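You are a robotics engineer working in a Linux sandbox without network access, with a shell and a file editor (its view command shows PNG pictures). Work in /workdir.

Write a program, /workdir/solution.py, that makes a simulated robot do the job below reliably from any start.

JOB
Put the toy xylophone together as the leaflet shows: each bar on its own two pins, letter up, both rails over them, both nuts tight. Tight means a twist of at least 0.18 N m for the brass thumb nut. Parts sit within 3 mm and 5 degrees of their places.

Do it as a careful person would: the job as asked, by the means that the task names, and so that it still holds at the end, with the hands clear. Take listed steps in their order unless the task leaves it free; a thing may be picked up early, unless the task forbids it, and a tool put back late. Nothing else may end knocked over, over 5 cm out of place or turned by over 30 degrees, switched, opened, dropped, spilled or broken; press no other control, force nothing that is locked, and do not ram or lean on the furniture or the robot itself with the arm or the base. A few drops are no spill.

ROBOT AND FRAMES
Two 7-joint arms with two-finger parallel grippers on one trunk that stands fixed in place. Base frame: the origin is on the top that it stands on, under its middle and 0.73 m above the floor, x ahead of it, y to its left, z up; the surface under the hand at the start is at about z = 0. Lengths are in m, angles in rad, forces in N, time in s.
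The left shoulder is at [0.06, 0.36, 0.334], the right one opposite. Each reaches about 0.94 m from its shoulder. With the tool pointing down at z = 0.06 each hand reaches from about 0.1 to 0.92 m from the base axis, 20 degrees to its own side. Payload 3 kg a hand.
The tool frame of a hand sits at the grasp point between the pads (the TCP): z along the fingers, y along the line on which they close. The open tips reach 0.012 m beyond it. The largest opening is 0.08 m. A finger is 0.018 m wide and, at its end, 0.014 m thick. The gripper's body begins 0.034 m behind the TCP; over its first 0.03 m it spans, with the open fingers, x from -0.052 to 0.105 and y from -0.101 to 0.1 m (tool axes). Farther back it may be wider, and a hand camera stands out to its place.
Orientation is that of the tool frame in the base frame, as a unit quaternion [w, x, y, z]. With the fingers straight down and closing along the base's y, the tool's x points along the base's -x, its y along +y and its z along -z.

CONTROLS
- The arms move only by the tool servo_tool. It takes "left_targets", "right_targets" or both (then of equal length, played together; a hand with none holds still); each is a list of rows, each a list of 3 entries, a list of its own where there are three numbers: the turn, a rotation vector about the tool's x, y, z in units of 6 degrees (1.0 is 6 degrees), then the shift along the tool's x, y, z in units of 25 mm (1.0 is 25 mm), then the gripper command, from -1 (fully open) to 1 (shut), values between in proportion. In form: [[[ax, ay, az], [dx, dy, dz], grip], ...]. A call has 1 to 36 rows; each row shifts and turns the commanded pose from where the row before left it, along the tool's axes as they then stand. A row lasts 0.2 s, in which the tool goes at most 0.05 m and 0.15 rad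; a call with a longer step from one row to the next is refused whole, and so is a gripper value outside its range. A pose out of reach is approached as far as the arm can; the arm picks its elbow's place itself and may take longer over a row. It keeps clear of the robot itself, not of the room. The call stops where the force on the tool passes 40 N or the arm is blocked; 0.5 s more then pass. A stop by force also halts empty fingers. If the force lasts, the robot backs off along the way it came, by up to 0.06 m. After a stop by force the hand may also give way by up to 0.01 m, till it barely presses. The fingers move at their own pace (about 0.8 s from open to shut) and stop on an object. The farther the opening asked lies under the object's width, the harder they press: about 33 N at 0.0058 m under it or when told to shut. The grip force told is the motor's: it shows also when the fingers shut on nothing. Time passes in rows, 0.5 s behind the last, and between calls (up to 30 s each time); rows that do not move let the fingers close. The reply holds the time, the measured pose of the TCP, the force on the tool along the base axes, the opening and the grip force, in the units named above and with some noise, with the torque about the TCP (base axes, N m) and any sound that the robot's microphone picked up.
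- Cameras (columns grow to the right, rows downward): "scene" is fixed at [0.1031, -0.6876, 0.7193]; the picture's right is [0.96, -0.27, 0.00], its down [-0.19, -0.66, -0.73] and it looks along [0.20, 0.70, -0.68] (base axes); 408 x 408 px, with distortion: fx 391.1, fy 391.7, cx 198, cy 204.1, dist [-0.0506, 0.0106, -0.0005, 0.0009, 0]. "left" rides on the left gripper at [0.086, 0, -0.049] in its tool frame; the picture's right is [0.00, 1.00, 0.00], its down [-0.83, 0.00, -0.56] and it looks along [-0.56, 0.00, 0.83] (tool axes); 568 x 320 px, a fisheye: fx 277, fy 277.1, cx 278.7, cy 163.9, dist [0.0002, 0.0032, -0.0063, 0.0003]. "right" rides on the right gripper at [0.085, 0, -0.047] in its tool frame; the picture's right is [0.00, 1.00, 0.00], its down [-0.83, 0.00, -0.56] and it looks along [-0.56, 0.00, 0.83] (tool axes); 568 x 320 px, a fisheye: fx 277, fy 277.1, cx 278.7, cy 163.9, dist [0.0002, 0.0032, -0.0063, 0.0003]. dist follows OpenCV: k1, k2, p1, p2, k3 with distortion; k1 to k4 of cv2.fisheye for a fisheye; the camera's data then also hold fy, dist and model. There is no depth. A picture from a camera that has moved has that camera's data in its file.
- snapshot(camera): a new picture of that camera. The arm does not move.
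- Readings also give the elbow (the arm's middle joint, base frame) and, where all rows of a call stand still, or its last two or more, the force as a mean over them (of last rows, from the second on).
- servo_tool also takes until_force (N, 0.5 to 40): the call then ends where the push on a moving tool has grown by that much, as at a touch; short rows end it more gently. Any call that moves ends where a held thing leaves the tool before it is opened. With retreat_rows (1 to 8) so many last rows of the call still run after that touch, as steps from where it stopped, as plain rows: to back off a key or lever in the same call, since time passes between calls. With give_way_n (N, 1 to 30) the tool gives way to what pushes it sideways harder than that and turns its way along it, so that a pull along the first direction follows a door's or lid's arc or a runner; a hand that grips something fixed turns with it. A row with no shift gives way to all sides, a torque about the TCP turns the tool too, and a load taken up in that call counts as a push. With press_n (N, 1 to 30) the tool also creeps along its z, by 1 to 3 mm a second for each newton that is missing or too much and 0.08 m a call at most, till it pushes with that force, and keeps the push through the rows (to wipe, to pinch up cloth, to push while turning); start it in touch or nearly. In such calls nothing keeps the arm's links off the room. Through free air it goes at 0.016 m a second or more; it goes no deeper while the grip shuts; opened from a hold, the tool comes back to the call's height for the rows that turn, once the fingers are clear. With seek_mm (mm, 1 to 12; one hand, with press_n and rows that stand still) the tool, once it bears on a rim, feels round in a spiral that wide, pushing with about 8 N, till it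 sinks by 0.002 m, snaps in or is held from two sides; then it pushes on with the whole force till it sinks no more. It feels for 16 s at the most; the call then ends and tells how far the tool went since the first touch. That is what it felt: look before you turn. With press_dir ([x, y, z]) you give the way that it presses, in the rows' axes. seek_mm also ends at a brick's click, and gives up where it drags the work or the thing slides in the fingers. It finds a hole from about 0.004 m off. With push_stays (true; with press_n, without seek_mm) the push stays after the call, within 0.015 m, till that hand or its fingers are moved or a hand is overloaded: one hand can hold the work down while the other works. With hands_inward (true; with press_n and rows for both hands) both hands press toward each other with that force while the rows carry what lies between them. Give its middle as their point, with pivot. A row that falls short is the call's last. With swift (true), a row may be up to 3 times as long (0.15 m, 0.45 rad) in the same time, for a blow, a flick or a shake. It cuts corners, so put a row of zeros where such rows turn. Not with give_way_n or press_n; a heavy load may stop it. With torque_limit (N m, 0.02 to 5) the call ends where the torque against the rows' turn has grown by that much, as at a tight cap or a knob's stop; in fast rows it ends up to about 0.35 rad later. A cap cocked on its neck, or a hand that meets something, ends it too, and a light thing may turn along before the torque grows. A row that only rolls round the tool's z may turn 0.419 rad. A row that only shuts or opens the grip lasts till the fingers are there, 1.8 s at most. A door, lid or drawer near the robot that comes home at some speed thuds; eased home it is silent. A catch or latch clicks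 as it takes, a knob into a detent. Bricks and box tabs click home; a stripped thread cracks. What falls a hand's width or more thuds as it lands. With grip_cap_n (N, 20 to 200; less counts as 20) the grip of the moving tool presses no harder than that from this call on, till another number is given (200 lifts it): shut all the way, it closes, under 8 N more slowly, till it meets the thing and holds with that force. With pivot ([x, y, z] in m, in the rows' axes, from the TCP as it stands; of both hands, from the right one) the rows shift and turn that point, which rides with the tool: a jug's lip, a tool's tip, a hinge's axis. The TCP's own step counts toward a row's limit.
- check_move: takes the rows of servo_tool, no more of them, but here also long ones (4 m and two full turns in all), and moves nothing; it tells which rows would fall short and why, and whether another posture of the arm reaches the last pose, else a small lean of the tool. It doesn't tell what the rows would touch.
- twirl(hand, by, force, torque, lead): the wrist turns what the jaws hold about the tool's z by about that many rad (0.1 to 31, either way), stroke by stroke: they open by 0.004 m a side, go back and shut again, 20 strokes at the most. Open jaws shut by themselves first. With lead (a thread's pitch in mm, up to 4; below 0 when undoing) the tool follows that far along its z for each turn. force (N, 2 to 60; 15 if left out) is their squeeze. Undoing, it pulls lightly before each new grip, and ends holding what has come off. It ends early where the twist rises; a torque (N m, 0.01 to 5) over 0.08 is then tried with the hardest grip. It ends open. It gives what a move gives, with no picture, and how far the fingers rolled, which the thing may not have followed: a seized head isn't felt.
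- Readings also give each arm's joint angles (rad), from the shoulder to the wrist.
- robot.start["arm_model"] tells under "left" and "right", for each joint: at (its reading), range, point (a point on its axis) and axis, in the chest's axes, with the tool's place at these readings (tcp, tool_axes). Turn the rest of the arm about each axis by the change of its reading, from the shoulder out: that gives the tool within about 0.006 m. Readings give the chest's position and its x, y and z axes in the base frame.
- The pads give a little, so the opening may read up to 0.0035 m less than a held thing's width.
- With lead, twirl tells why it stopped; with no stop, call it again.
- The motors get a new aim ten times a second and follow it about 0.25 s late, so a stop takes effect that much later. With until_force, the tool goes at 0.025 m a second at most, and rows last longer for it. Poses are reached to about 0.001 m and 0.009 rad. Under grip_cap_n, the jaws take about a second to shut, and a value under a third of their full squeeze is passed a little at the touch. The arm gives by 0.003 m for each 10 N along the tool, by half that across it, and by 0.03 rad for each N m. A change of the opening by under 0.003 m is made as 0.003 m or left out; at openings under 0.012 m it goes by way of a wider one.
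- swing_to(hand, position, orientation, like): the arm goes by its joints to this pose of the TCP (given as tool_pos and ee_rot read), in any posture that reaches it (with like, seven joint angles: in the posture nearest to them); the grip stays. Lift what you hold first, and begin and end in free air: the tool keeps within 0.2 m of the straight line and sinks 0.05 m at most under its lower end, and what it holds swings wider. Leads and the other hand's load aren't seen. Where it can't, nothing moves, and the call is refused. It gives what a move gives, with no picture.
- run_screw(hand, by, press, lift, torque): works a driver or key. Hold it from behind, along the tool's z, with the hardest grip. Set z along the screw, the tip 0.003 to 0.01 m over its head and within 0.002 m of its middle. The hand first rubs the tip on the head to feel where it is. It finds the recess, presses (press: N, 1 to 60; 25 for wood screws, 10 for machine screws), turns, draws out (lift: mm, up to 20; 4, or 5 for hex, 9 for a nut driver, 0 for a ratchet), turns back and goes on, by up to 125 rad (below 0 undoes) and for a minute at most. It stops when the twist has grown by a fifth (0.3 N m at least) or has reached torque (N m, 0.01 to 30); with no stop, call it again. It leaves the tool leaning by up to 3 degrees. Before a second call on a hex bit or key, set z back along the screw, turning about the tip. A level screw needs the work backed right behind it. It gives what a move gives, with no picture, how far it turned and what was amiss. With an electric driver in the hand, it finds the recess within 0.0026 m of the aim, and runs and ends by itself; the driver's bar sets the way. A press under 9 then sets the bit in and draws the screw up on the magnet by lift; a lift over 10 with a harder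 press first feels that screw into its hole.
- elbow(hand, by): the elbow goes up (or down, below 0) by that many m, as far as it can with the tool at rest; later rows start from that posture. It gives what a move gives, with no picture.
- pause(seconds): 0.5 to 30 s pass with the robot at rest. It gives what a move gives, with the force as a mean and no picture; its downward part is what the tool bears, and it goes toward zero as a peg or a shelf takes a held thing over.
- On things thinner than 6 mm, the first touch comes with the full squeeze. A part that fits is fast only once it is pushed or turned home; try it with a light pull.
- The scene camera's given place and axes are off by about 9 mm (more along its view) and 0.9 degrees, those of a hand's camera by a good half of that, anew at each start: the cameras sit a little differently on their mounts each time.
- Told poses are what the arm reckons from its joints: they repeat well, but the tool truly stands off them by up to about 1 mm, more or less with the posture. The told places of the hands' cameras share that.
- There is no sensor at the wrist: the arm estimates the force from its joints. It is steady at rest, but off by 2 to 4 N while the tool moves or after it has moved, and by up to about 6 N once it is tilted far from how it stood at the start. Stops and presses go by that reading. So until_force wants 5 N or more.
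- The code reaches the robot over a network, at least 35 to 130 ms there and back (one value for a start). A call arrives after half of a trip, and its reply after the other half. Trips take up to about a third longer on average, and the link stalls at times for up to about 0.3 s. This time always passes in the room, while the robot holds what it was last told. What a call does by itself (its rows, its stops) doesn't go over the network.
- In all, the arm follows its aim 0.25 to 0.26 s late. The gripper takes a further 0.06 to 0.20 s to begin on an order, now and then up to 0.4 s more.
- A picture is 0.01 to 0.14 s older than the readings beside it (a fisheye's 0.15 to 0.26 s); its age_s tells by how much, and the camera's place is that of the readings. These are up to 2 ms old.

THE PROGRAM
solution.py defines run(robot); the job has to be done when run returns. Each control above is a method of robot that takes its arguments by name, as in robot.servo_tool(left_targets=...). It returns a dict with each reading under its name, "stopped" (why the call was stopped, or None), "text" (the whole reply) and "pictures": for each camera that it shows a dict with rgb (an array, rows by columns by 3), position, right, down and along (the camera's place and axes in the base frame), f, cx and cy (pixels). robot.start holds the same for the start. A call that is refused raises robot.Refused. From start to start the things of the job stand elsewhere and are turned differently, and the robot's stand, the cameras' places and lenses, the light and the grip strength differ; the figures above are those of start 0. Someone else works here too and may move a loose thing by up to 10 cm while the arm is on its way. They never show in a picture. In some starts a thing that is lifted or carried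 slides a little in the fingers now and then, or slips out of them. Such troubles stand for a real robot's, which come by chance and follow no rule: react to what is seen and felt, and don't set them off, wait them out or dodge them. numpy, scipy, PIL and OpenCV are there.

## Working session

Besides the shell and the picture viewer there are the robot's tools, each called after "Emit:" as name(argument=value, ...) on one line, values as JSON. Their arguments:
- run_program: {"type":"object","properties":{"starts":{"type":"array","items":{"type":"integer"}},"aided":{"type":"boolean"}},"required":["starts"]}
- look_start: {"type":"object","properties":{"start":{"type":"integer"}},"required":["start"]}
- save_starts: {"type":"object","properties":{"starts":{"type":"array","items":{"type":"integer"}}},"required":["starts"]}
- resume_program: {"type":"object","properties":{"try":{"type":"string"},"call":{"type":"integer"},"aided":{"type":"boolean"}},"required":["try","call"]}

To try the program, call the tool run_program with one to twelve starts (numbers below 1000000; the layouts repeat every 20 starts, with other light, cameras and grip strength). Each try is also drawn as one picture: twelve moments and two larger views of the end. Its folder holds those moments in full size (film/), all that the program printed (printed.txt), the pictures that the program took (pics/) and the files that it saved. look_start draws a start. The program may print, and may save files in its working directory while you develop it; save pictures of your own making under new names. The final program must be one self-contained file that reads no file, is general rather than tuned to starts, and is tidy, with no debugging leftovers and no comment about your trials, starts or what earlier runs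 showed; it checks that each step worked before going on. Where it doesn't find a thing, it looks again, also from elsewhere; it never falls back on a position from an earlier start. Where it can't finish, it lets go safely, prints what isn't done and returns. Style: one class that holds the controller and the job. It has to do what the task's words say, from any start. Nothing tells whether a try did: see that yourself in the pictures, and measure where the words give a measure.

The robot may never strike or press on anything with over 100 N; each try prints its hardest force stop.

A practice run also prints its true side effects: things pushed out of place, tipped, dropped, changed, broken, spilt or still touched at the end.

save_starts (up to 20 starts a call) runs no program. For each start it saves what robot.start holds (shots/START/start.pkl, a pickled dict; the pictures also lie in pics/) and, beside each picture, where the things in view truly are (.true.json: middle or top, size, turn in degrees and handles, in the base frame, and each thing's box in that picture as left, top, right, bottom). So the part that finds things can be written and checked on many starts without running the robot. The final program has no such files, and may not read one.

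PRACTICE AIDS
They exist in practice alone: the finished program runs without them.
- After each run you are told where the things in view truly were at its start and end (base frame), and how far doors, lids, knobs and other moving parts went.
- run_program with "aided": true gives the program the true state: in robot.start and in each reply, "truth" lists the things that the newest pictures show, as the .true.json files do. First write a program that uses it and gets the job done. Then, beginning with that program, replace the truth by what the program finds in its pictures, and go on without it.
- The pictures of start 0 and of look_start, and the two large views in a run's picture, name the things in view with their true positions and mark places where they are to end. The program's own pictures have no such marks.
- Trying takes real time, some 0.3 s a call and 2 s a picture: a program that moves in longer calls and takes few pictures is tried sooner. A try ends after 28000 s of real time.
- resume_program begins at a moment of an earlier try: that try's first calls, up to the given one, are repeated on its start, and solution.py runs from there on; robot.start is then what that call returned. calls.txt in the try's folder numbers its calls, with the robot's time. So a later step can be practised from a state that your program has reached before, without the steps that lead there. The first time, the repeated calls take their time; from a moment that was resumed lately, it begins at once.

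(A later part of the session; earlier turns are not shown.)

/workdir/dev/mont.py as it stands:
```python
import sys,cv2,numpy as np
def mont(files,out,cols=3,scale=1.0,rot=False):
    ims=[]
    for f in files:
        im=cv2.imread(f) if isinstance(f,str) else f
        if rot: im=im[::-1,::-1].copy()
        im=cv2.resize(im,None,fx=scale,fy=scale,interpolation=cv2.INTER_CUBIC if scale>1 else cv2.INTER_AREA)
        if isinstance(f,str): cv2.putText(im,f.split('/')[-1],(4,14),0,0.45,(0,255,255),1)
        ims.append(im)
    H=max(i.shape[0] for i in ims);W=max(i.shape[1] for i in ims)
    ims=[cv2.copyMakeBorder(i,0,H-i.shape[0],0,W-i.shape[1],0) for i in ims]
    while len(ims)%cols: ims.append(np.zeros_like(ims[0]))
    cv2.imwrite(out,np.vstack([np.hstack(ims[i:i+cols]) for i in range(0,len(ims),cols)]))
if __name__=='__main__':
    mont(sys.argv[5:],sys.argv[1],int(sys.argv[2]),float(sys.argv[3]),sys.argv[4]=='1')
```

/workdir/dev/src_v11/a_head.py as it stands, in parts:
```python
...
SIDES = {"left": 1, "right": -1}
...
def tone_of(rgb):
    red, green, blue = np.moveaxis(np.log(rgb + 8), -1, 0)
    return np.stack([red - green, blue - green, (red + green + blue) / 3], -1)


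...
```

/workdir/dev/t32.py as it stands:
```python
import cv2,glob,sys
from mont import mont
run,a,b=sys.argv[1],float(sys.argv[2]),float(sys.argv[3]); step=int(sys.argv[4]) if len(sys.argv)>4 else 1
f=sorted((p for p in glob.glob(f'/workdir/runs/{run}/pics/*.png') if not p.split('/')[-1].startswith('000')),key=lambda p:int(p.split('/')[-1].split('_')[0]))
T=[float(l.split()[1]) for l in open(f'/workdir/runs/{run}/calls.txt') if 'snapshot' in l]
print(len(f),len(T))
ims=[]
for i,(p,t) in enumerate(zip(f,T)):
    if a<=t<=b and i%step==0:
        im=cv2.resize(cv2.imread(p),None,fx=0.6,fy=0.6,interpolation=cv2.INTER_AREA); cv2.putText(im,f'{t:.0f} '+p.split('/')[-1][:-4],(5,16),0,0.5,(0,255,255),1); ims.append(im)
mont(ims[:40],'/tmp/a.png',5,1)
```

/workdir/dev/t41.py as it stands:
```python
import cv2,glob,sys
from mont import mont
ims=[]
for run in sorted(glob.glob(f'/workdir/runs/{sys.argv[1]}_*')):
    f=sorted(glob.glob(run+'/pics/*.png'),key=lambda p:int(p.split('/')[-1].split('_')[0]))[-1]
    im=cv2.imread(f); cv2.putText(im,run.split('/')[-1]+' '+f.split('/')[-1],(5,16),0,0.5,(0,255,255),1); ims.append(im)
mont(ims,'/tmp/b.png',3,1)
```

Emit:
save_starts(starts=[220,221,222,223,224,225,226,227,228,229,230,231,232,233,234,235,236,237,238,239])

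```text
shots/220: start.pkl, pics/000_scene.true.json, pics/000_right.true.json, pics/000_left.true.json
shots/221: start.pkl, pics/000_scene.true.json, pics/000_right.true.json, pics/000_left.true.json
shots/222: start.pkl, pics/000_scene.true.json, pics/000_right.true.json, pics/000_left.true.json
shots/223: start.pkl, pics/000_scene.true.json, pics/000_right.true.json, pics/000_left.true.json
shots/224: start.pkl, pics/000_scene.true.json, pics/000_right.true.json, pics/000_left.true.json
shots/225: start.pkl, pics/000_scene.true.json, pics/000_right.true.json, pics/000_left.true.json
shots/226: start.pkl, pics/000_scene.true.json, pics/000_right.true.json, pics/000_left.true.json
shots/227: start.pkl, pics/000_scene.true.json, pics/000_right.true.json, pics/000_left.true.json
shots/228: start.pkl, pics/000_scene.true.json, pics/000_right.true.json, pics/000_left.true.json
shots/229: start.pkl, pics/000_scene.true.json, pics/000_right.true.json, pics/000_left.true.json
shots/230: start.pkl, pics/000_scene.true.json, pics/000_right.true.json, pics/000_left.true.json
shots/231: start.pkl, pics/000_scene.true.json, pics/000_right.true.json, pics/000_left.true.json
shots/232: start.pkl, pics/000_scene.true.json, pics/000_right.true.json, pics/000_left.true.json
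shots/233: start.pkl, pics/000_scene.true.json, pics/000_right.true.json, pics/000_left.true.json
shots/234: start.pkl, pics/000_scene.true.json, pics/000_right.true.json, pics/000_left.true.json
shots/235: start.pkl, pics/000_scene.true.json, pics/000_right.true.json, pics/000_left.true.json
shots/236: start.pkl, pics/000_scene.true.json, pics/000_right.true.json, pics/000_left.true.json
shots/237: start.pkl, pics/000_scene.true.json, pics/000_right.true.json, pics/000_left.true.json
shots/238: start.pkl, pics/000_scene.true.json, pics/000_right.true.json, pics/000_left.true.json
shots/239: start.pkl, pics/000_scene.true.json, pics/000_right.true.json, pics/000_left.true.json
```

Emit:
save_starts(starts=[240,241,242,243,244,245,246,247,248,249,250,251,252,253,254,255,256,257,258,259])

```text
shots/240: start.pkl, pics/000_scene.true.json, pics/000_right.true.json, pics/000_left.true.json
shots/241: start.pkl, pics/000_scene.true.json, pics/000_right.true.json, pics/000_left.true.json
shots/242: start.pkl, pics/000_scene.true.json, pics/000_right.true.json, pics/000_left.true.json
shots/243: start.pkl, pics/000_scene.true.json, pics/000_right.true.json, pics/000_left.true.json
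shots/244: start.pkl, pics/000_scene.true.json, pics/000_right.true.json, pics/000_left.true.json
shots/245: start.pkl, pics/000_scene.true.json, pics/000_right.true.json, pics/000_left.true.json
shots/246: start.pkl, pics/000_scene.true.json, pics/000_right.true.json, pics/000_left.true.json
shots/247: start.pkl, pics/000_scene.true.json, pics/000_right.true.json, pics/000_left.true.json
shots/248: start.pkl, pics/000_scene.true.json, pics/000_right.true.json, pics/000_left.true.json
shots/249: start.pkl, pics/000_scene.true.json, pics/000_right.true.json, pics/000_left.true.json
shots/250: start.pkl, pics/000_scene.true.json, pics/000_right.true.json, pics/000_left.true.json
shots/251: start.pkl, pics/000_scene.true.json, pics/000_right.true.json, pics/000_left.true.json
shots/252: start.pkl, pics/000_scene.true.json, pics/000_right.true.json, pics/000_left.true.json
shots/253: start.pkl, pics/000_scene.true.json, pics/000_right.true.json, pics/000_left.true.json
shots/254: start.pkl, pics/000_scene.true.json, pics/000_right.true.json, pics/000_left.true.json
shots/255: start.pkl, pics/000_scene.true.json, pics/000_right.true.json, pics/000_left.true.json
shots/256: start.pkl, pics/000_scene.true.json, pics/000_right.true.json, pics/000_left.true.json
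shots/257: start.pkl, pics/000_scene.true.json, pics/000_right.true.json, pics/000_left.true.json
shots/258: start.pkl, pics/000_scene.true.json, pics/000_right.true.json, pics/000_left.true.json
shots/259: start.pkl, pics/000_scene.true.json, pics/000_right.true.json, pics/000_left.true.json
```

Emit:
save_starts(starts=[260,261,262,263,264,265,266,267,268,269,270,271,272,273,274,275,276,277,278,279])

```text
shots/260: start.pkl, pics/000_scene.true.json, pics/000_right.true.json, pics/000_left.true.json
shots/261: start.pkl, pics/000_scene.true.json, pics/000_right.true.json, pics/000_left.true.json
shots/262: start.pkl, pics/000_scene.true.json, pics/000_right.true.json, pics/000_left.true.json
shots/263: start.pkl, pics/000_scene.true.json, pics/000_right.true.json, pics/000_left.true.json
shots/264: start.pkl, pics/000_scene.true.json, pics/000_right.true.json, pics/000_left.true.json
shots/265: start.pkl, pics/000_scene.true.json, pics/000_right.true.json, pics/000_left.true.json
shots/266: start.pkl, pics/000_scene.true.json, pics/000_right.true.json, pics/000_left.true.json
shots/267: start.pkl, pics/000_scene.true.json, pics/000_right.true.json, pics/000_left.true.json
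shots/268: start.pkl, pics/000_scene.true.json, pics/000_right.true.json, pics/000_left.true.json
shots/269: start.pkl, pics/000_scene.true.json, pics/000_right.true.json, pics/000_left.true.json
shots/270: start.pkl, pics/000_scene.true.json, pics/000_right.true.json, pics/000_left.true.json
shots/271: start.pkl, pics/000_scene.true.json, pics/000_right.true.json, pics/000_left.true.json
shots/272: start.pkl, pics/000_scene.true.json, pics/000_right.true.json, pics/000_left.true.json
shots/273: start.pkl, pics/000_scene.true.json, pics/000_right.true.json, pics/000_left.true.json
shots/274: start.pkl, pics/000_scene.true.json, pics/000_right.true.json, pics/000_left.true.json
shots/275: start.pkl, pics/000_scene.true.json, pics/000_right.true.json, pics/000_left.true.json
shots/276: start.pkl, pics/000_scene.true.json, pics/000_right.true.json, pics/000_left.true.json
shots/277: start.pkl, pics/000_scene.true.json, pics/000_right.true.json, pics/000_left.true.json
shots/278: start.pkl, pics/000_scene.true.json, pics/000_right.true.json, pics/000_left.true.json
shots/279: start.pkl, pics/000_scene.true.json, pics/000_right.true.json, pics/000_left.true.json
```

```bash
cd /workdir/dev; cat > t51.py <<'EOF'
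from off import *
import os
from PIL import Image
rows=[]
def stat(rgb):
    t=tone_of(rgb.astype(float)); g=cv2.cvtColor(rgb,cv2.COLOR_RGB2GRAY).astype(np.float32)
    c=rgb[40:280,100:470].astype(float); gg=g[40:280,100:470]
    grad=np.hypot(cv2.Sobel(gg,-1,1,0),cv2.Sobel(gg,-1,0,1)); gb=cv2.GaussianBlur(gg,(0,0),1.5); grad2=np.hypot(cv2.Sobel(gb,-1,1,0),cv2.Sobel(gb,-1,0,1))
    top=grad2>np.percentile(grad2,97)
    noise=np.median(np.abs(gg-cv2.blur(gg,(3,3))))
    fin=np.median(t[300:315,[*range(165,185),*range(375,395)]].reshape(-1,3),0)
    return np.r_[np.median(gg),np.percentile(gg,99),grad[top].mean()/grad2[top].mean(),noise,fin]
for n in [*range(200,280),*range(100,140),144]:
    d=f'/workdir/shots/{n}/pics' if n>=200 else (glob.glob(f'/workdir/runs/0[345][35]_start{n}/pics')+[None])[0]
    if d is None or not os.path.exists(d+'/000_left.png'): continue
    for h in SIDES: rows.append((n,h,stat(np.array(Image.open(f'{d}/000_{h}.png').convert('RGB')))))
A=np.array([r[2] for r in rows]); old=np.array([r[0]<200 for r in rows])
for k,name in enumerate('median p99 sharp noise finR finB finL'.split()):
    o=np.argsort(A[:,k]); f=lambda i:f'{rows[i][0]}{rows[i][1][0]}:{A[i,k]:.2f}'
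    print(name,'tested',A[old,k].min().round(2),A[old,k].max().round(2),'| low',*map(f,o[:6]),'| high',*map(f,o[-6:]))
EOF
python3 t51.py
```

```text
median tested 65.0 142.0 | low 144l:65.00 207r:66.00 243r:67.00 246r:67.00 120r:68.00 200r:68.00 | high 271l:133.00 112l:133.00 100l:134.00 123l:142.00 277l:143.00 254l:148.00
p99 tested 99.0 224.0 | low 121r:99.00 225r:106.00 276r:110.00 105r:110.00 249r:111.00 272r:114.00 | high 123l:224.00 222l:225.00 204r:228.00 273r:233.00 261l:237.00 277l:238.00
sharp tested 1.29 1.97 | low 121r:1.29 214r:1.33 220r:1.33 117r:1.34 255r:1.34 221r:1.34 | high 267l:1.88 243l:1.88 234l:1.90 257l:1.92 109l:1.97 237l:1.98
noise tested 0.44 1.78 | low 215r:0.44 209r:0.44 230r:0.44 220r:0.44 260r:0.44 232r:0.44 | high 218l:1.89 271l:1.89 276l:1.89 272l:1.89 275l:1.89 265l:1.89
finR tested -0.12 0.09 | low 128r:-0.12 138r:-0.12 223r:-0.12 253r:-0.12 128l:-0.11 126r:-0.11 | high 206l:0.08 122l:0.09 124l:0.09 274l:0.10 214l:0.11 249l:0.15
finB tested -0.12 0.11 | low 214l:-0.14 274l:-0.13 241l:-0.13 119l:-0.12 272l:-0.12 248l:-0.12 | high 226r:0.04 244r:0.05 128l:0.05 220r:0.05 128r:0.11 223r:0.15
finL tested 3.47 5.35 | low 119r:3.47 257r:3.61 260r:3.62 249r:3.72 256r:3.82 269r:3.83 | high 112l:5.25 106l:5.26 277l:5.27 251l:5.31 123l:5.35 204l:5.38
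```

Emit:
run_program(starts=[249,223,277,254,214,225,276,272,207,261])

```text
start 249: the program ran to its end; ended at 1150 s after 754 calls; force stops 0; side effects: none; picture: runs/060_start249/film.png
truly, at the start (base frame, m): xylophone frame middle [0.28, 0.01, 0.035], turned -91.0 degrees; blue tone bar middle [0.292, 0.225, 0.021], turned -90.0 degrees; red tone bar middle [0.292, 0.275, 0.021], turned -90.0 degrees; pink tone bar middle [0.292, 0.325, 0.021], turned -90.0 degrees; yellow tone bar middle [0.292, 0.375, 0.021], turned -90.0 degrees; keeper rail middle [0.35, 0.425, 0.021], turned 0.0 degrees; green tone bar middle [0.283, -0.219, 0.021], turned -88.0 degrees; purple tone bar middle [0.285, -0.269, 0.021], turned -88.0 degrees; orange tone bar middle [0.286, -0.319, 0.021], turned -88.0 degrees; teal tone bar middle [0.287, -0.369, 0.021], turned -88.0 degrees; keeper rail middle [0.346, -0.417, 0.021], turned 2.0 degrees; brass thumb nut middle [0.467, 0.365, 0.017], turned 66.0 degrees; brass thumb nut middle [0.381, -0.272, 0.017], turned -64.0 degrees; xylophone leaflet middle [0.615, 0.034, 0.133], turned -88.0 degrees; pale parts board middle [0.339, -0.318, 0.01], turned -88.0 degrees
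truly, at the end (base frame, m): xylophone frame middle [0.281, 0.009, 0.035], turned -91.0 degrees; blue tone bar middle [0.279, -0.045, 0.036], turned -91.0 degrees; red tone bar middle [0.281, 0.129, 0.036], turned -91.0 degrees; pink tone bar middle [0.279, -0.11, 0.036], turned -91.0 degrees; yellow tone bar middle [0.281, 0.063, 0.036], turned -91.0 degrees; keeper rail middle [0.246, 0.009, 0.052], turned -87.0 degrees; green tone bar middle [0.28, 0.03, 0.036], turned -91.0 degrees; purple tone bar middle [0.279, -0.077, 0.036], turned -91.0 degrees; orange tone bar middle [0.281, 0.096, 0.036], turned -91.0 degrees; teal tone bar middle [0.28, -0.011, 0.036], turned -91.0 degrees; keeper rail middle [0.315, 0.008, 0.052], turned 86.0 degrees; brass thumb nut middle [0.246, 0.01, 0.066], turned -107.0 degrees; brass thumb nut middle [0.315, 0.009, 0.066], turned -57.0 degrees; buggy wing middle [0.45, 0.6, 0.043], turned -90.0 degrees; dark parts board middle [0.345, 0.325, 0.01], turned -90.0 degrees; pale parts board middle [0.339, -0.318, 0.01], turned -88.0 degrees
The xylophone is put together.

start 223: the program ran to its end; ended at 1166 s after 787 calls; force stops 0; side effects: none; picture: runs/060_start223/film.png
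truly, at the start (base frame, m): xylophone frame middle [0.308, 0.008, 0.035], turned -104.0 degrees; blue tone bar middle [0.292, 0.225, 0.021], turned -90.0 degrees; red tone bar middle [0.292, 0.275, 0.021], turned -90.0 degrees; pink tone bar middle [0.292, 0.325, 0.021], turned -90.0 degrees; yellow tone bar middle [0.292, 0.375, 0.021], turned -90.0 degrees; keeper rail middle [0.35, 0.425, 0.021], turned 0.0 degrees; green tone bar middle [0.28, -0.21, 0.021], turned -91.0 degrees; purple tone bar middle [0.279, -0.26, 0.021], turned -91.0 degrees; orange tone bar middle [0.278, -0.31, 0.021], turned -91.0 degrees; teal tone bar middle [0.277, -0.36, 0.021], turned -91.0 degrees; keeper rail middle [0.334, -0.411, 0.021], turned -1.0 degrees; brass thumb nut middle [0.438, 0.335, 0.017], turned -107.0 degrees; brass thumb nut middle [0.399, -0.287, 0.017], turned -62.0 degrees; xylophone leaflet middle [0.603, -0.061, 0.133], turned -91.0 degrees; pale parts board middle [0.33, -0.311, 0.01], turned -91.0 degrees; dark parts board middle [0.345, 0.325, 0.01], turned -90.0 degrees
truly, at the end (base frame, m): xylophone frame middle [0.307, 0.007, 0.035], turned -104.0 degrees; blue tone bar middle [0.295, -0.045, 0.036], turned -104.0 degrees; red tone bar middle [0.336, 0.123, 0.036], turned -104.0 degrees; pink tone bar middle [0.279, -0.109, 0.036], turned -104.0 degrees; yellow tone bar middle [0.321, 0.059, 0.036], turned -104.0 degrees; keeper rail middle [0.273, 0.014, 0.052], turned -101.0 degrees; green tone bar middle [0.313, 0.026, 0.036], turned -104.0 degrees; purple tone bar middle [0.287, -0.077, 0.036], turned -103.0 degrees; orange tone bar middle [0.328, 0.091, 0.036], turned -104.0 degrees; teal tone bar middle [0.303, -0.013, 0.036], turned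 -104.0 degrees; keeper rail middle [0.341, -0.002, 0.052], turned -107.0 degrees; brass thumb nut middle [0.274, 0.015, 0.066], turned -175.0 degrees; brass thumb nut middle [0.341, -0.002, 0.066], turned -66.0 degrees; buggy wing middle [0.45, 0.6, 0.043], turned -90.0 degrees; dark parts board middle [0.345, 0.325, 0.01], turned -90.0 degrees; pale parts board middle [0.33, -0.311, 0.01], turned -91.0 degrees
The xylophone is put together.

start 277: the program ran to its end; ended at 1163 s after 769 calls; force stops 0; side effects: none; picture: runs/060_start277/film.png
truly, at the start (base frame, m): xylophone frame middle [0.372, 0.008, 0.035], turned 75.0 degrees; blue tone bar middle [0.293, 0.225, 0.021], turned -90.0 degrees; red tone bar middle [0.293, 0.275, 0.021], turned -90.0 degrees; pink tone bar middle [0.293, 0.325, 0.021], turned -90.0 degrees; yellow tone bar middle [0.293, 0.375, 0.021], turned -90.0 degrees; keeper rail middle [0.35, 0.425, 0.021], turned 0.0 degrees; green tone bar middle [0.293, -0.205, 0.021], turned -90.0 degrees; purple tone bar middle [0.293, -0.255, 0.021], turned -90.0 degrees; orange tone bar middle [0.293, -0.305, 0.021], turned -90.0 degrees; teal tone bar middle [0.293, -0.355, 0.021], turned -90.0 degrees; keeper rail middle [0.35, -0.405, 0.021], turned 0.0 degrees; brass thumb nut middle [0.48, 0.356, 0.017], turned -101.0 degrees; brass thumb nut middle [0.473, -0.301, 0.017], turned 100.0 degrees; xylophone leaflet middle [0.621, -0.012, 0.133], turned -88.0 degrees; pale parts board middle [0.345, -0.305, 0.01], turned -90.0 degrees; dark parts board middle [0.345, 0.325, 0.01], turned -90.0 degrees
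truly, at the end (base frame, m): xylophone frame middle [0.374, 0.01, 0.035], turned 75.0 degrees; blue tone bar middle [0.388, 0.061, 0.036], turned 75.0 degrees; red tone bar middle [0.342, -0.106, 0.036], turned 75.0 degrees; pink tone bar middle [0.405, 0.125, 0.036], turned 75.0 degrees; yellow tone bar middle [0.359, -0.042, 0.036], turned 75.0 degrees; keeper rail middle [0.407, 0.001, 0.052], turned 78.0 degrees; green tone bar middle [0.368, -0.01, 0.036], turned 75.0 degrees; purple tone bar middle [0.397, 0.093, 0.036], turned 76.0 degrees; orange tone bar middle [0.351, -0.073, 0.036], turned 75.0 degrees; teal tone bar middle [0.379, 0.03, 0.036], turned 75.0 degrees; keeper rail middle [0.341, 0.019, 0.052], turned 71.0 degrees; brass thumb nut middle [0.407, 0.0, 0.066], turned -106.0 degrees; brass thumb nut middle [0.34, 0.019, 0.066], turned 154.0 degrees; buggy wing middle [0.45, 0.6, 0.043], turned -90.0 degrees; dark parts board middle [0.345, 0.325, 0.01], turned -90.0 degrees; pale parts board middle [0.345, -0.305, 0.01], turned -90.0 degrees
The xylophone is put together.

start 254: the program ran to its end; ended at 1188 s after 792 calls; force stops 0; side effects: none; picture: runs/060_start254/film.png
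truly, at the start (base frame, m): xylophone frame middle [0.32, -0.016, 0.035], turned 97.0 degrees; blue tone bar middle [0.292, 0.225, 0.021], turned -90.0 degrees; red tone bar middle [0.292, 0.275, 0.021], turned -90.0 degrees; pink tone bar middle [0.292, 0.325, 0.021], turned -90.0 degrees; yellow tone bar middle [0.292, 0.375, 0.021], turned -90.0 degrees; keeper rail middle [0.35, 0.425, 0.021], turned 0.0 degrees; green tone bar middle [0.295, -0.224, 0.021], turned -90.0 degrees; purple tone bar middle [0.295, -0.274, 0.021], turned -90.0 degrees; orange tone bar middle [0.295, -0.324, 0.021], turned -90.0 degrees; teal tone bar middle [0.295, -0.374, 0.021], turned -90.0 degrees; keeper rail middle [0.353, -0.424, 0.021], turned 0.0 degrees; brass thumb nut middle [0.4, 0.238, 0.017], turned -138.0 degrees; brass thumb nut middle [0.442, -0.342, 0.017], turned -177.0 degrees; xylophone leaflet middle [0.62, 0.006, 0.133], turned -90.0 degrees; window handle middle [0.779, 0.107, 0.644], turned to 0.0 degrees (shut 0.0, open 90.0); pale parts board middle [0.347, -0.324, 0.01], turned -90.0 degrees
truly, at the end (base frame, m): xylophone frame middle [0.32, -0.016, 0.035], turned 96.0 degrees; blue tone bar middle [0.314, 0.037, 0.036], turned 96.0 degrees; red tone bar middle [0.333, -0.135, 0.036], turned 96.0 degrees; pink tone bar middle [0.307, 0.103, 0.036], turned 96.0 degrees; yellow tone bar middle [0.326, -0.069, 0.036], turned 96.0 degrees; keeper rail middle [0.355, -0.013, 0.052], turned -80.0 degrees; green tone bar middle [0.322, -0.036, 0.036], turned 96.0 degrees; purple tone bar middle [0.311, 0.07, 0.036], turned 96.0 degrees; orange tone bar middle [0.33, -0.101, 0.036], turned 96.0 degrees; teal tone bar middle [0.318, 0.004, 0.036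], turned 96.0 degrees; keeper rail middle [0.286, -0.019, 0.052], turned 93.0 degrees; brass thumb nut middle [0.355, -0.012, 0.066], turned 167.0 degrees; brass thumb nut middle [0.286, -0.019, 0.066], turned -166.0 degrees; buggy wing middle [0.45, 0.6, 0.043], turned -90.0 degrees; pale parts board middle [0.347, -0.324, 0.01], turned -90.0 degrees; dark parts board middle [0.345, 0.325, 0.01], turned -90.0 degrees
truly, parts that move: window handle turns from 0 (shut) to 90 (open) degrees: 0 at the start, 0 to 0 on the way, 0 at the end
The xylophone is put together.

start 214: the program ran to its end; ended at 1074 s after 770 calls; force stops 0; side effects: none; picture: runs/060_start214/film.png
truly, at the start (base frame, m): xylophone frame middle [0.32, -0.016, 0.035], turned 97.0 degrees; blue tone bar middle [0.293, 0.225, 0.021], turned -90.0 degrees; red tone bar middle [0.293, 0.275, 0.021], turned -90.0 degrees; pink tone bar middle [0.293, 0.325, 0.021], turned -90.0 degrees; yellow tone bar middle [0.293, 0.375, 0.021], turned -90.0 degrees; keeper rail middle [0.35, 0.425, 0.021], turned 0.0 degrees; green tone bar middle [0.295, -0.224, 0.021], turned -90.0 degrees; purple tone bar middle [0.295, -0.274, 0.021], turned -90.0 degrees; orange tone bar middle [0.295, -0.324, 0.021], turned -90.0 degrees; teal tone bar middle [0.295, -0.374, 0.021], turned -90.0 degrees; keeper rail middle [0.352, -0.424, 0.021], turned 0.0 degrees; brass thumb nut middle [0.4, 0.238, 0.017], turned -138.0 degrees; brass thumb nut middle [0.442, -0.342, 0.017], turned -177.0 degrees; xylophone leaflet middle [0.62, 0.006, 0.133], turned -90.0 degrees; pale parts board middle [0.347, -0.324, 0.01], turned -90.0 degrees
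truly, at the end (base frame, m): xylophone frame middle [0.32, -0.017, 0.035], turned 97.0 degrees; blue tone bar middle [0.313, 0.036, 0.036], turned 97.0 degrees; red tone bar middle [0.333, -0.136, 0.036], turned 97.0 degrees; pink tone bar middle [0.306, 0.102, 0.036], turned 96.0 degrees; yellow tone bar middle [0.326, -0.07, 0.036], turned 97.0 degrees; keeper rail middle [0.354, -0.014, 0.052], turned -80.0 degrees; green tone bar middle [0.321, -0.038, 0.036], turned 97.0 degrees; purple tone bar middle [0.309, 0.069, 0.036], turned 97.0 degrees; orange tone bar middle [0.329, -0.103, 0.036], turned 97.0 degrees; teal tone bar middle [0.317, 0.003, 0.036], turned 97.0 degrees; keeper rail middle [0.285, -0.021, 0.052], turned 93.0 degrees; brass thumb nut middle [0.354, -0.013, 0.066], turned 176.0 degrees; brass thumb nut middle [0.285, -0.021, 0.066], turned -159.0 degrees; buggy wing middle [0.45, 0.6, 0.043], turned -90.0 degrees; pale parts board middle [0.347, -0.324, 0.01], turned -90.0 degrees; dark parts board middle [0.345, 0.325, 0.01], turned -90.0 degrees
The xylophone is put together.

start 225: the program ran to its end; ended at 1261 s after 826 calls; force stops 0; side effects: none; picture: runs/060_start225/film.png
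truly, at the start (base frame, m): xylophone frame middle [0.296, 0.012, 0.035], turned -94.0 degrees; blue tone bar middle [0.292, 0.225, 0.021], turned -90.0 degrees; red tone bar middle [0.292, 0.275, 0.021], turned -90.0 degrees; pink tone bar middle [0.292, 0.325, 0.021], turned -90.0 degrees; yellow tone bar middle [0.292, 0.375, 0.021], turned -90.0 degrees; keeper rail middle [0.35, 0.425, 0.021], turned 0.0 degrees; green tone bar middle [0.293, -0.204, 0.021], turned -90.0 degrees; purple tone bar middle [0.293, -0.254, 0.021], turned -90.0 degrees; orange tone bar middle [0.293, -0.304, 0.021], turned -90.0 degrees; teal tone bar middle [0.293, -0.354, 0.021], turned -90.0 degrees; keeper rail middle [0.35, -0.404, 0.021], turned 0.0 degrees; brass thumb nut middle [0.5, 0.326, 0.011], turned 80.0 degrees; brass thumb nut middle [0.409, -0.346, 0.017], turned -140.0 degrees; xylophone leaflet middle [0.602, 0.01, 0.133], turned -90.0 degrees; pale parts board middle [0.345, -0.304, 0.01], turned -90.0 degrees; dark parts board middle [0.345, 0.325, 0.01], turned -90.0 degrees
truly, at the end (base frame, m): xylophone frame middle [0.295, 0.013, 0.035], turned -94.0 degrees; blue tone bar middle [0.292, -0.041, 0.036], turned -94.0 degrees; red tone bar middle [0.304, 0.133, 0.036], turned -94.0 degrees; pink tone bar middle [0.287, -0.107, 0.036], turned -94.0 degrees; yellow tone bar middle [0.299, 0.067, 0.036], turned -94.0 degrees; keeper rail middle [0.26, 0.016, 0.052], turned -91.0 degrees; green tone bar middle [0.297, 0.033, 0.036], turned -94.0 degrees; purple tone bar middle [0.29, -0.074, 0.036], turned -94.0 degrees; orange tone bar middle [0.302, 0.1, 0.036], turned -94.0 degrees; teal tone bar middle [0.294, -0.007, 0.036], turned -94.0 degrees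; keeper rail middle [0.33, 0.011, 0.052], turned 83.0 degrees; brass thumb nut middle [0.26, 0.015, 0.066], turned 73.0 degrees; brass thumb nut middle [0.33, 0.01, 0.066], turned -78.0 degrees; buggy wing middle [0.45, 0.6, 0.043], turned -90.0 degrees; dark parts board middle [0.345, 0.325, 0.01], turned -90.0 degrees; pale parts board middle [0.345, -0.304, 0.01], turned -90.0 degrees
The xylophone is put together.

start 276: the program ran to its end; ended at 1097 s after 768 calls; force stops 0; side effects: none; picture: runs/060_start276/film.png
truly, at the start (base frame, m): xylophone frame middle [0.295, 0.009, 0.035], turned -170.0 degrees; blue tone bar middle [0.292, 0.225, 0.021], turned -90.0 degrees; red tone bar middle [0.292, 0.275, 0.021], turned -90.0 degrees; pink tone bar middle [0.292, 0.325, 0.021], turned -90.0 degrees; yellow tone bar middle [0.292, 0.375, 0.021], turned -90.0 degrees; keeper rail middle [0.35, 0.425, 0.021], turned 0.0 degrees; green tone bar middle [0.287, -0.226, 0.021], turned -90.0 degrees; purple tone bar middle [0.287, -0.276, 0.021], turned -90.0 degrees; orange tone bar middle [0.287, -0.326, 0.021], turned -90.0 degrees; teal tone bar middle [0.286, -0.376, 0.021], turned -90.0 degrees; keeper rail middle [0.344, -0.427, 0.021], turned 0.0 degrees; brass thumb nut middle [0.483, 0.279, 0.017], turned 41.0 degrees; brass thumb nut middle [0.432, -0.254, 0.017], turned 108.0 degrees; xylophone leaflet middle [0.62, -0.006, 0.133], turned -90.0 degrees; pale parts board middle [0.339, -0.327, 0.01], turned -90.0 degrees
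truly, at the end (base frame, m): xylophone frame middle [0.294, 0.007, 0.035], turned -170.0 degrees; blue tone bar middle [0.242, -0.002, 0.036], turned -170.0 degrees; red tone bar middle [0.413, 0.028, 0.036], turned -170.0 degrees; pink tone bar middle [0.176, -0.013, 0.036], turned -170.0 degrees; yellow tone bar middle [0.347, 0.017, 0.036], turned -170.0 degrees; keeper rail middle [0.288, 0.042, 0.052], turned 13.0 degrees; green tone bar middle [0.315, 0.012, 0.036], turned -170.0 degrees; purple tone bar middle [0.209, -0.007, 0.036], turned -170.0 degrees; orange tone bar middle [0.38, 0.022, 0.036], turned -170.0 degrees; teal tone bar middle [0.275, 0.004, 0.036], turned -170.0 degrees; keeper rail middle [0.301, -0.027, 0.052], turned 6.0 degrees; brass thumb nut middle [0.288, 0.042, 0.066], turned -36.0 degrees; brass thumb nut middle [0.3, -0.027, 0.066], turned 153.0 degrees; buggy wing middle [0.45, 0.6, 0.043], turned -90.0 degrees; dark parts board middle [0.345, 0.325, 0.01], turned -90.0 degrees; pale parts board middle [0.339, -0.327, 0.01], turned -90.0 degrees
The xylophone is put together.

start 272: the program ran to its end; ended at 1202 s after 809 calls; force stops 0; side effects: none; picture: runs/060_start272/film.png
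truly, at the start (base frame, m): xylophone frame middle [0.26, -0.039, 0.035], turned -89.0 degrees; blue tone bar middle [0.242, 0.16, 0.021], turned -90.0 degrees; red tone bar middle [0.242, 0.21, 0.021], turned -90.0 degrees; pink tone bar middle [0.242, 0.26, 0.021], turned -90.0 degrees; yellow tone bar middle [0.242, 0.31, 0.021], turned -90.0 degrees; keeper rail middle [0.299, 0.36, 0.021], turned 0.0 degrees; green tone bar middle [0.234, -0.248, 0.021], turned -93.0 degrees; purple tone bar middle [0.231, -0.298, 0.021], turned -93.0 degrees; orange tone bar middle [0.228, -0.348, 0.021], turned -93.0 degrees; teal tone bar middle [0.225, -0.397, 0.021], turned -93.0 degrees; keeper rail middle [0.279, -0.451, 0.021], turned -3.0 degrees; brass thumb nut middle [0.431, 0.303, 0.017], turned 146.0 degrees; brass thumb nut middle [0.373, -0.25, 0.017], turned -151.0 degrees; xylophone leaflet middle [0.556, -0.038, 0.133], turned -89.0 degrees; pale parts board middle [0.28, -0.351, 0.01], turned -93.0 degrees; window handle middle [0.729, 0.057, 0.644], turned to 0.0 degrees (shut 0.0, open 90.0)
truly, at the end (base frame, m): xylophone frame middle [0.261, -0.04, 0.035], turned -89.0 degrees; blue tone bar middle [0.262, -0.093, 0.036], turned -89.0 degrees; red tone bar middle [0.257, 0.079, 0.036], turned -89.0 degrees; pink tone bar middle [0.263, -0.159, 0.036], turned -89.0 degrees; yellow tone bar middle [0.259, 0.014, 0.036], turned -89.0 degrees; keeper rail middle [0.226, -0.04, 0.052], turned 95.0 degrees; green tone bar middle [0.26, -0.019, 0.036], turned -89.0 degrees; purple tone bar middle [0.262, -0.127, 0.036], turned -89.0 degrees; orange tone bar middle [0.258, 0.047, 0.036], turned -89.0 degrees; teal tone bar middle [0.262, -0.06,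 0.036], turned -89.0 degrees; keeper rail middle [0.295, -0.038, 0.052], turned -92.0 degrees; brass thumb nut middle [0.226, -0.04, 0.066], turned 37.0 degrees; brass thumb nut middle [0.295, -0.039, 0.066], turned -144.0 degrees; buggy wing middle [0.4, 0.55, 0.043], turned -90.0 degrees; buggy aerial middle [0.4, 0.605, 0.058], turned -90.0 degrees; pale parts board middle [0.28, -0.351, 0.01], turned -93.0 degrees
truly, parts that move: window handle turns from 0 (shut) to 90 (open) degrees: 0 at the start, 0 to 0 on the way, 0 at the end
The xylophone is put together.

start 207: the program ran to its end; ended at 1325 s after 841 calls; force stops 0; side effects: none; picture: runs/060_start207/film.png
truly, at the start (base frame, m): xylophone frame middle [0.273, 0.063, 0.035], turned -85.0 degrees; blue tone bar middle [0.292, 0.275, 0.021], turned -90.0 degrees; red tone bar middle [0.292, 0.325, 0.021], turned -90.0 degrees; pink tone bar middle [0.292, 0.375, 0.021], turned -90.0 degrees; yellow tone bar middle [0.292, 0.425, 0.021], turned -90.0 degrees; keeper rail middle [0.35, 0.475, 0.021], turned 0.0 degrees; green tone bar middle [0.277, -0.17, 0.021], turned -87.0 degrees; purple tone bar middle [0.279, -0.22, 0.021], turned -87.0 degrees; orange tone bar middle [0.282, -0.27, 0.021], turned -87.0 degrees; teal tone bar middle [0.285, -0.32, 0.021], turned -87.0 degrees; keeper rail middle [0.345, -0.366, 0.021], turned 3.0 degrees; brass thumb nut middle [0.507, 0.329, 0.013], turned 95.0 degrees; brass thumb nut middle [0.408, -0.321, 0.017], turned 78.0 degrees; xylophone leaflet middle [0.614, 0.052, 0.133], turned -89.0 degrees; pale parts board middle [0.335, -0.267, 0.01], turned -87.0 degrees
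truly, at the end (base frame, m): xylophone frame middle [0.272, 0.063, 0.035], turned -86.0 degrees; blue tone bar middle [0.276, 0.009, 0.036], turned -85.0 degrees; red tone bar middle [0.263, 0.182, 0.036], turned -85.0 degrees; pink tone bar middle [0.281, -0.057, 0.036], turned -86.0 degrees; yellow tone bar middle [0.268, 0.117, 0.036], turned -86.0 degrees; keeper rail middle [0.237, 0.059, 0.052], turned -83.0 degrees; green tone bar middle [0.27, 0.084, 0.036], turned -85.0 degrees; purple tone bar middle [0.279, -0.023, 0.036], turned -85.0 degrees; orange tone bar middle [0.266, 0.149, 0.036], turned -85.0 degrees; teal tone bar middle [0.274, 0.042, 0.036], turned -85.0 degrees; keeper rail middle [0.307, 0.066, 0.052], turned -89.0 degrees; brass thumb nut middle [0.238, 0.06, 0.066], turned -172.0 degrees; brass thumb nut middle [0.307, 0.065, 0.066], turned 150.0 degrees; dark parts board middle [0.346, 0.375, 0.01], turned -90.0 degrees; pale parts board middle [0.335, -0.267, 0.01], turned -87.0 degrees
The xylophone is put together.

start 261: the program ran to its end; ended at 1183 s after 805 calls; force stops 1, the hardest at 40 N; side effects: none; picture: runs/060_start261/film.png
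truly, at the start (base frame, m): xylophone frame middle [0.264, 0.009, 0.035], turned -88.0 degrees; blue tone bar middle [0.243, 0.225, 0.021], turned -90.0 degrees; red tone bar middle [0.243, 0.275, 0.021], turned -90.0 degrees; pink tone bar middle [0.243, 0.325, 0.021], turned -90.0 degrees; yellow tone bar middle [0.243, 0.375, 0.021], turned -90.0 degrees; keeper rail middle [0.3, 0.425, 0.021], turned 0.0 degrees; green tone bar middle [0.229, -0.195, 0.021], turned -89.0 degrees; purple tone bar middle [0.23, -0.245, 0.021], turned -89.0 degrees; orange tone bar middle [0.231, -0.295, 0.021], turned -89.0 degrees; teal tone bar middle [0.232, -0.345, 0.021], turned -89.0 degrees; keeper rail middle [0.29, -0.394, 0.021], turned 1.0 degrees; brass thumb nut middle [0.405, 0.32, 0.017], turned 151.0 degrees; brass thumb nut middle [0.348, -0.301, 0.017], turned 15.0 degrees; xylophone leaflet middle [0.573, -0.001, 0.133], turned -92.0 degrees; pale parts board middle [0.283, -0.294, 0.01], turned -89.0 degrees; window sash middle [0.802, -0.043, 0.685], turned to 0.0 degrees (shut 0.0, open 80.0)
truly, at the end (base frame, m): xylophone frame middle [0.264, 0.003, 0.035], turned -89.0 degrees; blue tone bar middle [0.264, -0.051, 0.036], turned -89.0 degrees; red tone bar middle [0.261, 0.123, 0.036], turned -89.0 degrees; pink tone bar middle [0.265, -0.117, 0.036], turned -89.0 degrees; yellow tone bar middle [0.262, 0.056, 0.036], turned -90.0 degrees; keeper rail middle [0.229, 0.002, 0.052], turned 94.0 degrees; green tone bar middle [0.263, 0.024, 0.036], turned -89.0 degrees; purple tone bar middle [0.265, -0.084, 0.036], turned -89.0 degrees; orange tone bar middle [0.263, 0.089, 0.036], turned -90.0 degrees; teal tone bar middle [0.264, -0.018, 0.036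], turned -89.0 degrees; keeper rail middle [0.299, 0.003, 0.052], turned -93.0 degrees; brass thumb nut middle [0.229, 0.002, 0.066], turned 42.0 degrees; brass thumb nut middle [0.299, 0.003, 0.066], turned 87.0 degrees; buggy wing middle [0.4, 0.6, 0.043], turned -90.0 degrees; dark parts board middle [0.295, 0.325, 0.01], turned -90.0 degrees; pale parts board middle [0.283, -0.294, 0.01], turned -89.0 degrees
truly, parts that move: window sash turns from 0 (shut) to 80 (open) degrees: 0 at the start, 0 to 0 on the way, 0 at the end
The xylophone is put together.
```

```bash
cd /workdir/dev; python3 t41.py 060; grep -v "servo_tool$\|pause$\|snapshot$\|swing_to$" ../runs/060_start261/calls.txt | head; for r in ../runs/060_*; do echo $r $(grep -c snapshot $r/calls.txt); done
cat > t52.py <<'EOF'
import glob,re
# gaps between pictures taken close over the frame reveal re-picks; list the picture count per 100 s
for r in sorted(glob.glob('/workdir/runs/055_*')+glob.glob('/workdir/runs/060_*')):
    L=[l.split() for l in open(r+'/calls.txt')]; s=''.join('S' if l[3]=='snapshot' else 'w' if l[3]=='swing_to' else '' if l[3]=='pause' else 'v' for l in L)
    T=[float(l[1]) for l in L if l[3]!='pause']
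    long=[(round(T[m.start()]),len(m.group())) for m in re.finditer('v{35,}',s)]
    print(r[-3:],s.count('S'),long)
EOF
python3 t52.py; python3 t32.py 060_start261 100 1200 3
```

```text
../runs/060_start207 140
../runs/060_start214 118
../runs/060_start223 123
../runs/060_start225 133
../runs/060_start249 118
../runs/060_start254 123
../runs/060_start261 118
../runs/060_start272 123
../runs/060_start276 118
../runs/060_start277 118
128 143 [(731, 80), (1119, 92)]
130 121 [(732, 80), (946, 98)]
131 124 [(746, 80), (1020, 92)]
133 130 [(723, 80), (981, 80)]
134 118 [(748, 80), (950, 80)]
135 136 [(949, 80), (1165, 80)]
136 115 [(744, 80), (955, 86)]
137 126 [(769, 80), (995, 80)]
138 133 [(858, 92), (1081, 80)]
139 118 [(723, 80), (931, 80)]
144 128 [(782, 80), (1083, 80)]
207 140 [(946, 80), (1166, 80)]
214 118 [(708, 92), (914, 80)]
223 123 [(724, 80), (1009, 80)]
225 133 [(847, 80), (1084, 80)]
249 118 [(726, 80), (966, 80)]
254 123 [(796, 80), (1002, 92)]
261 118 [(717, 80), (967, 104)]
272 123 [(749, 80), (1031, 80)]
276 118 [(741, 80), (947, 80)]
277 118 [(737, 80), (956, 98)]
118 118
```

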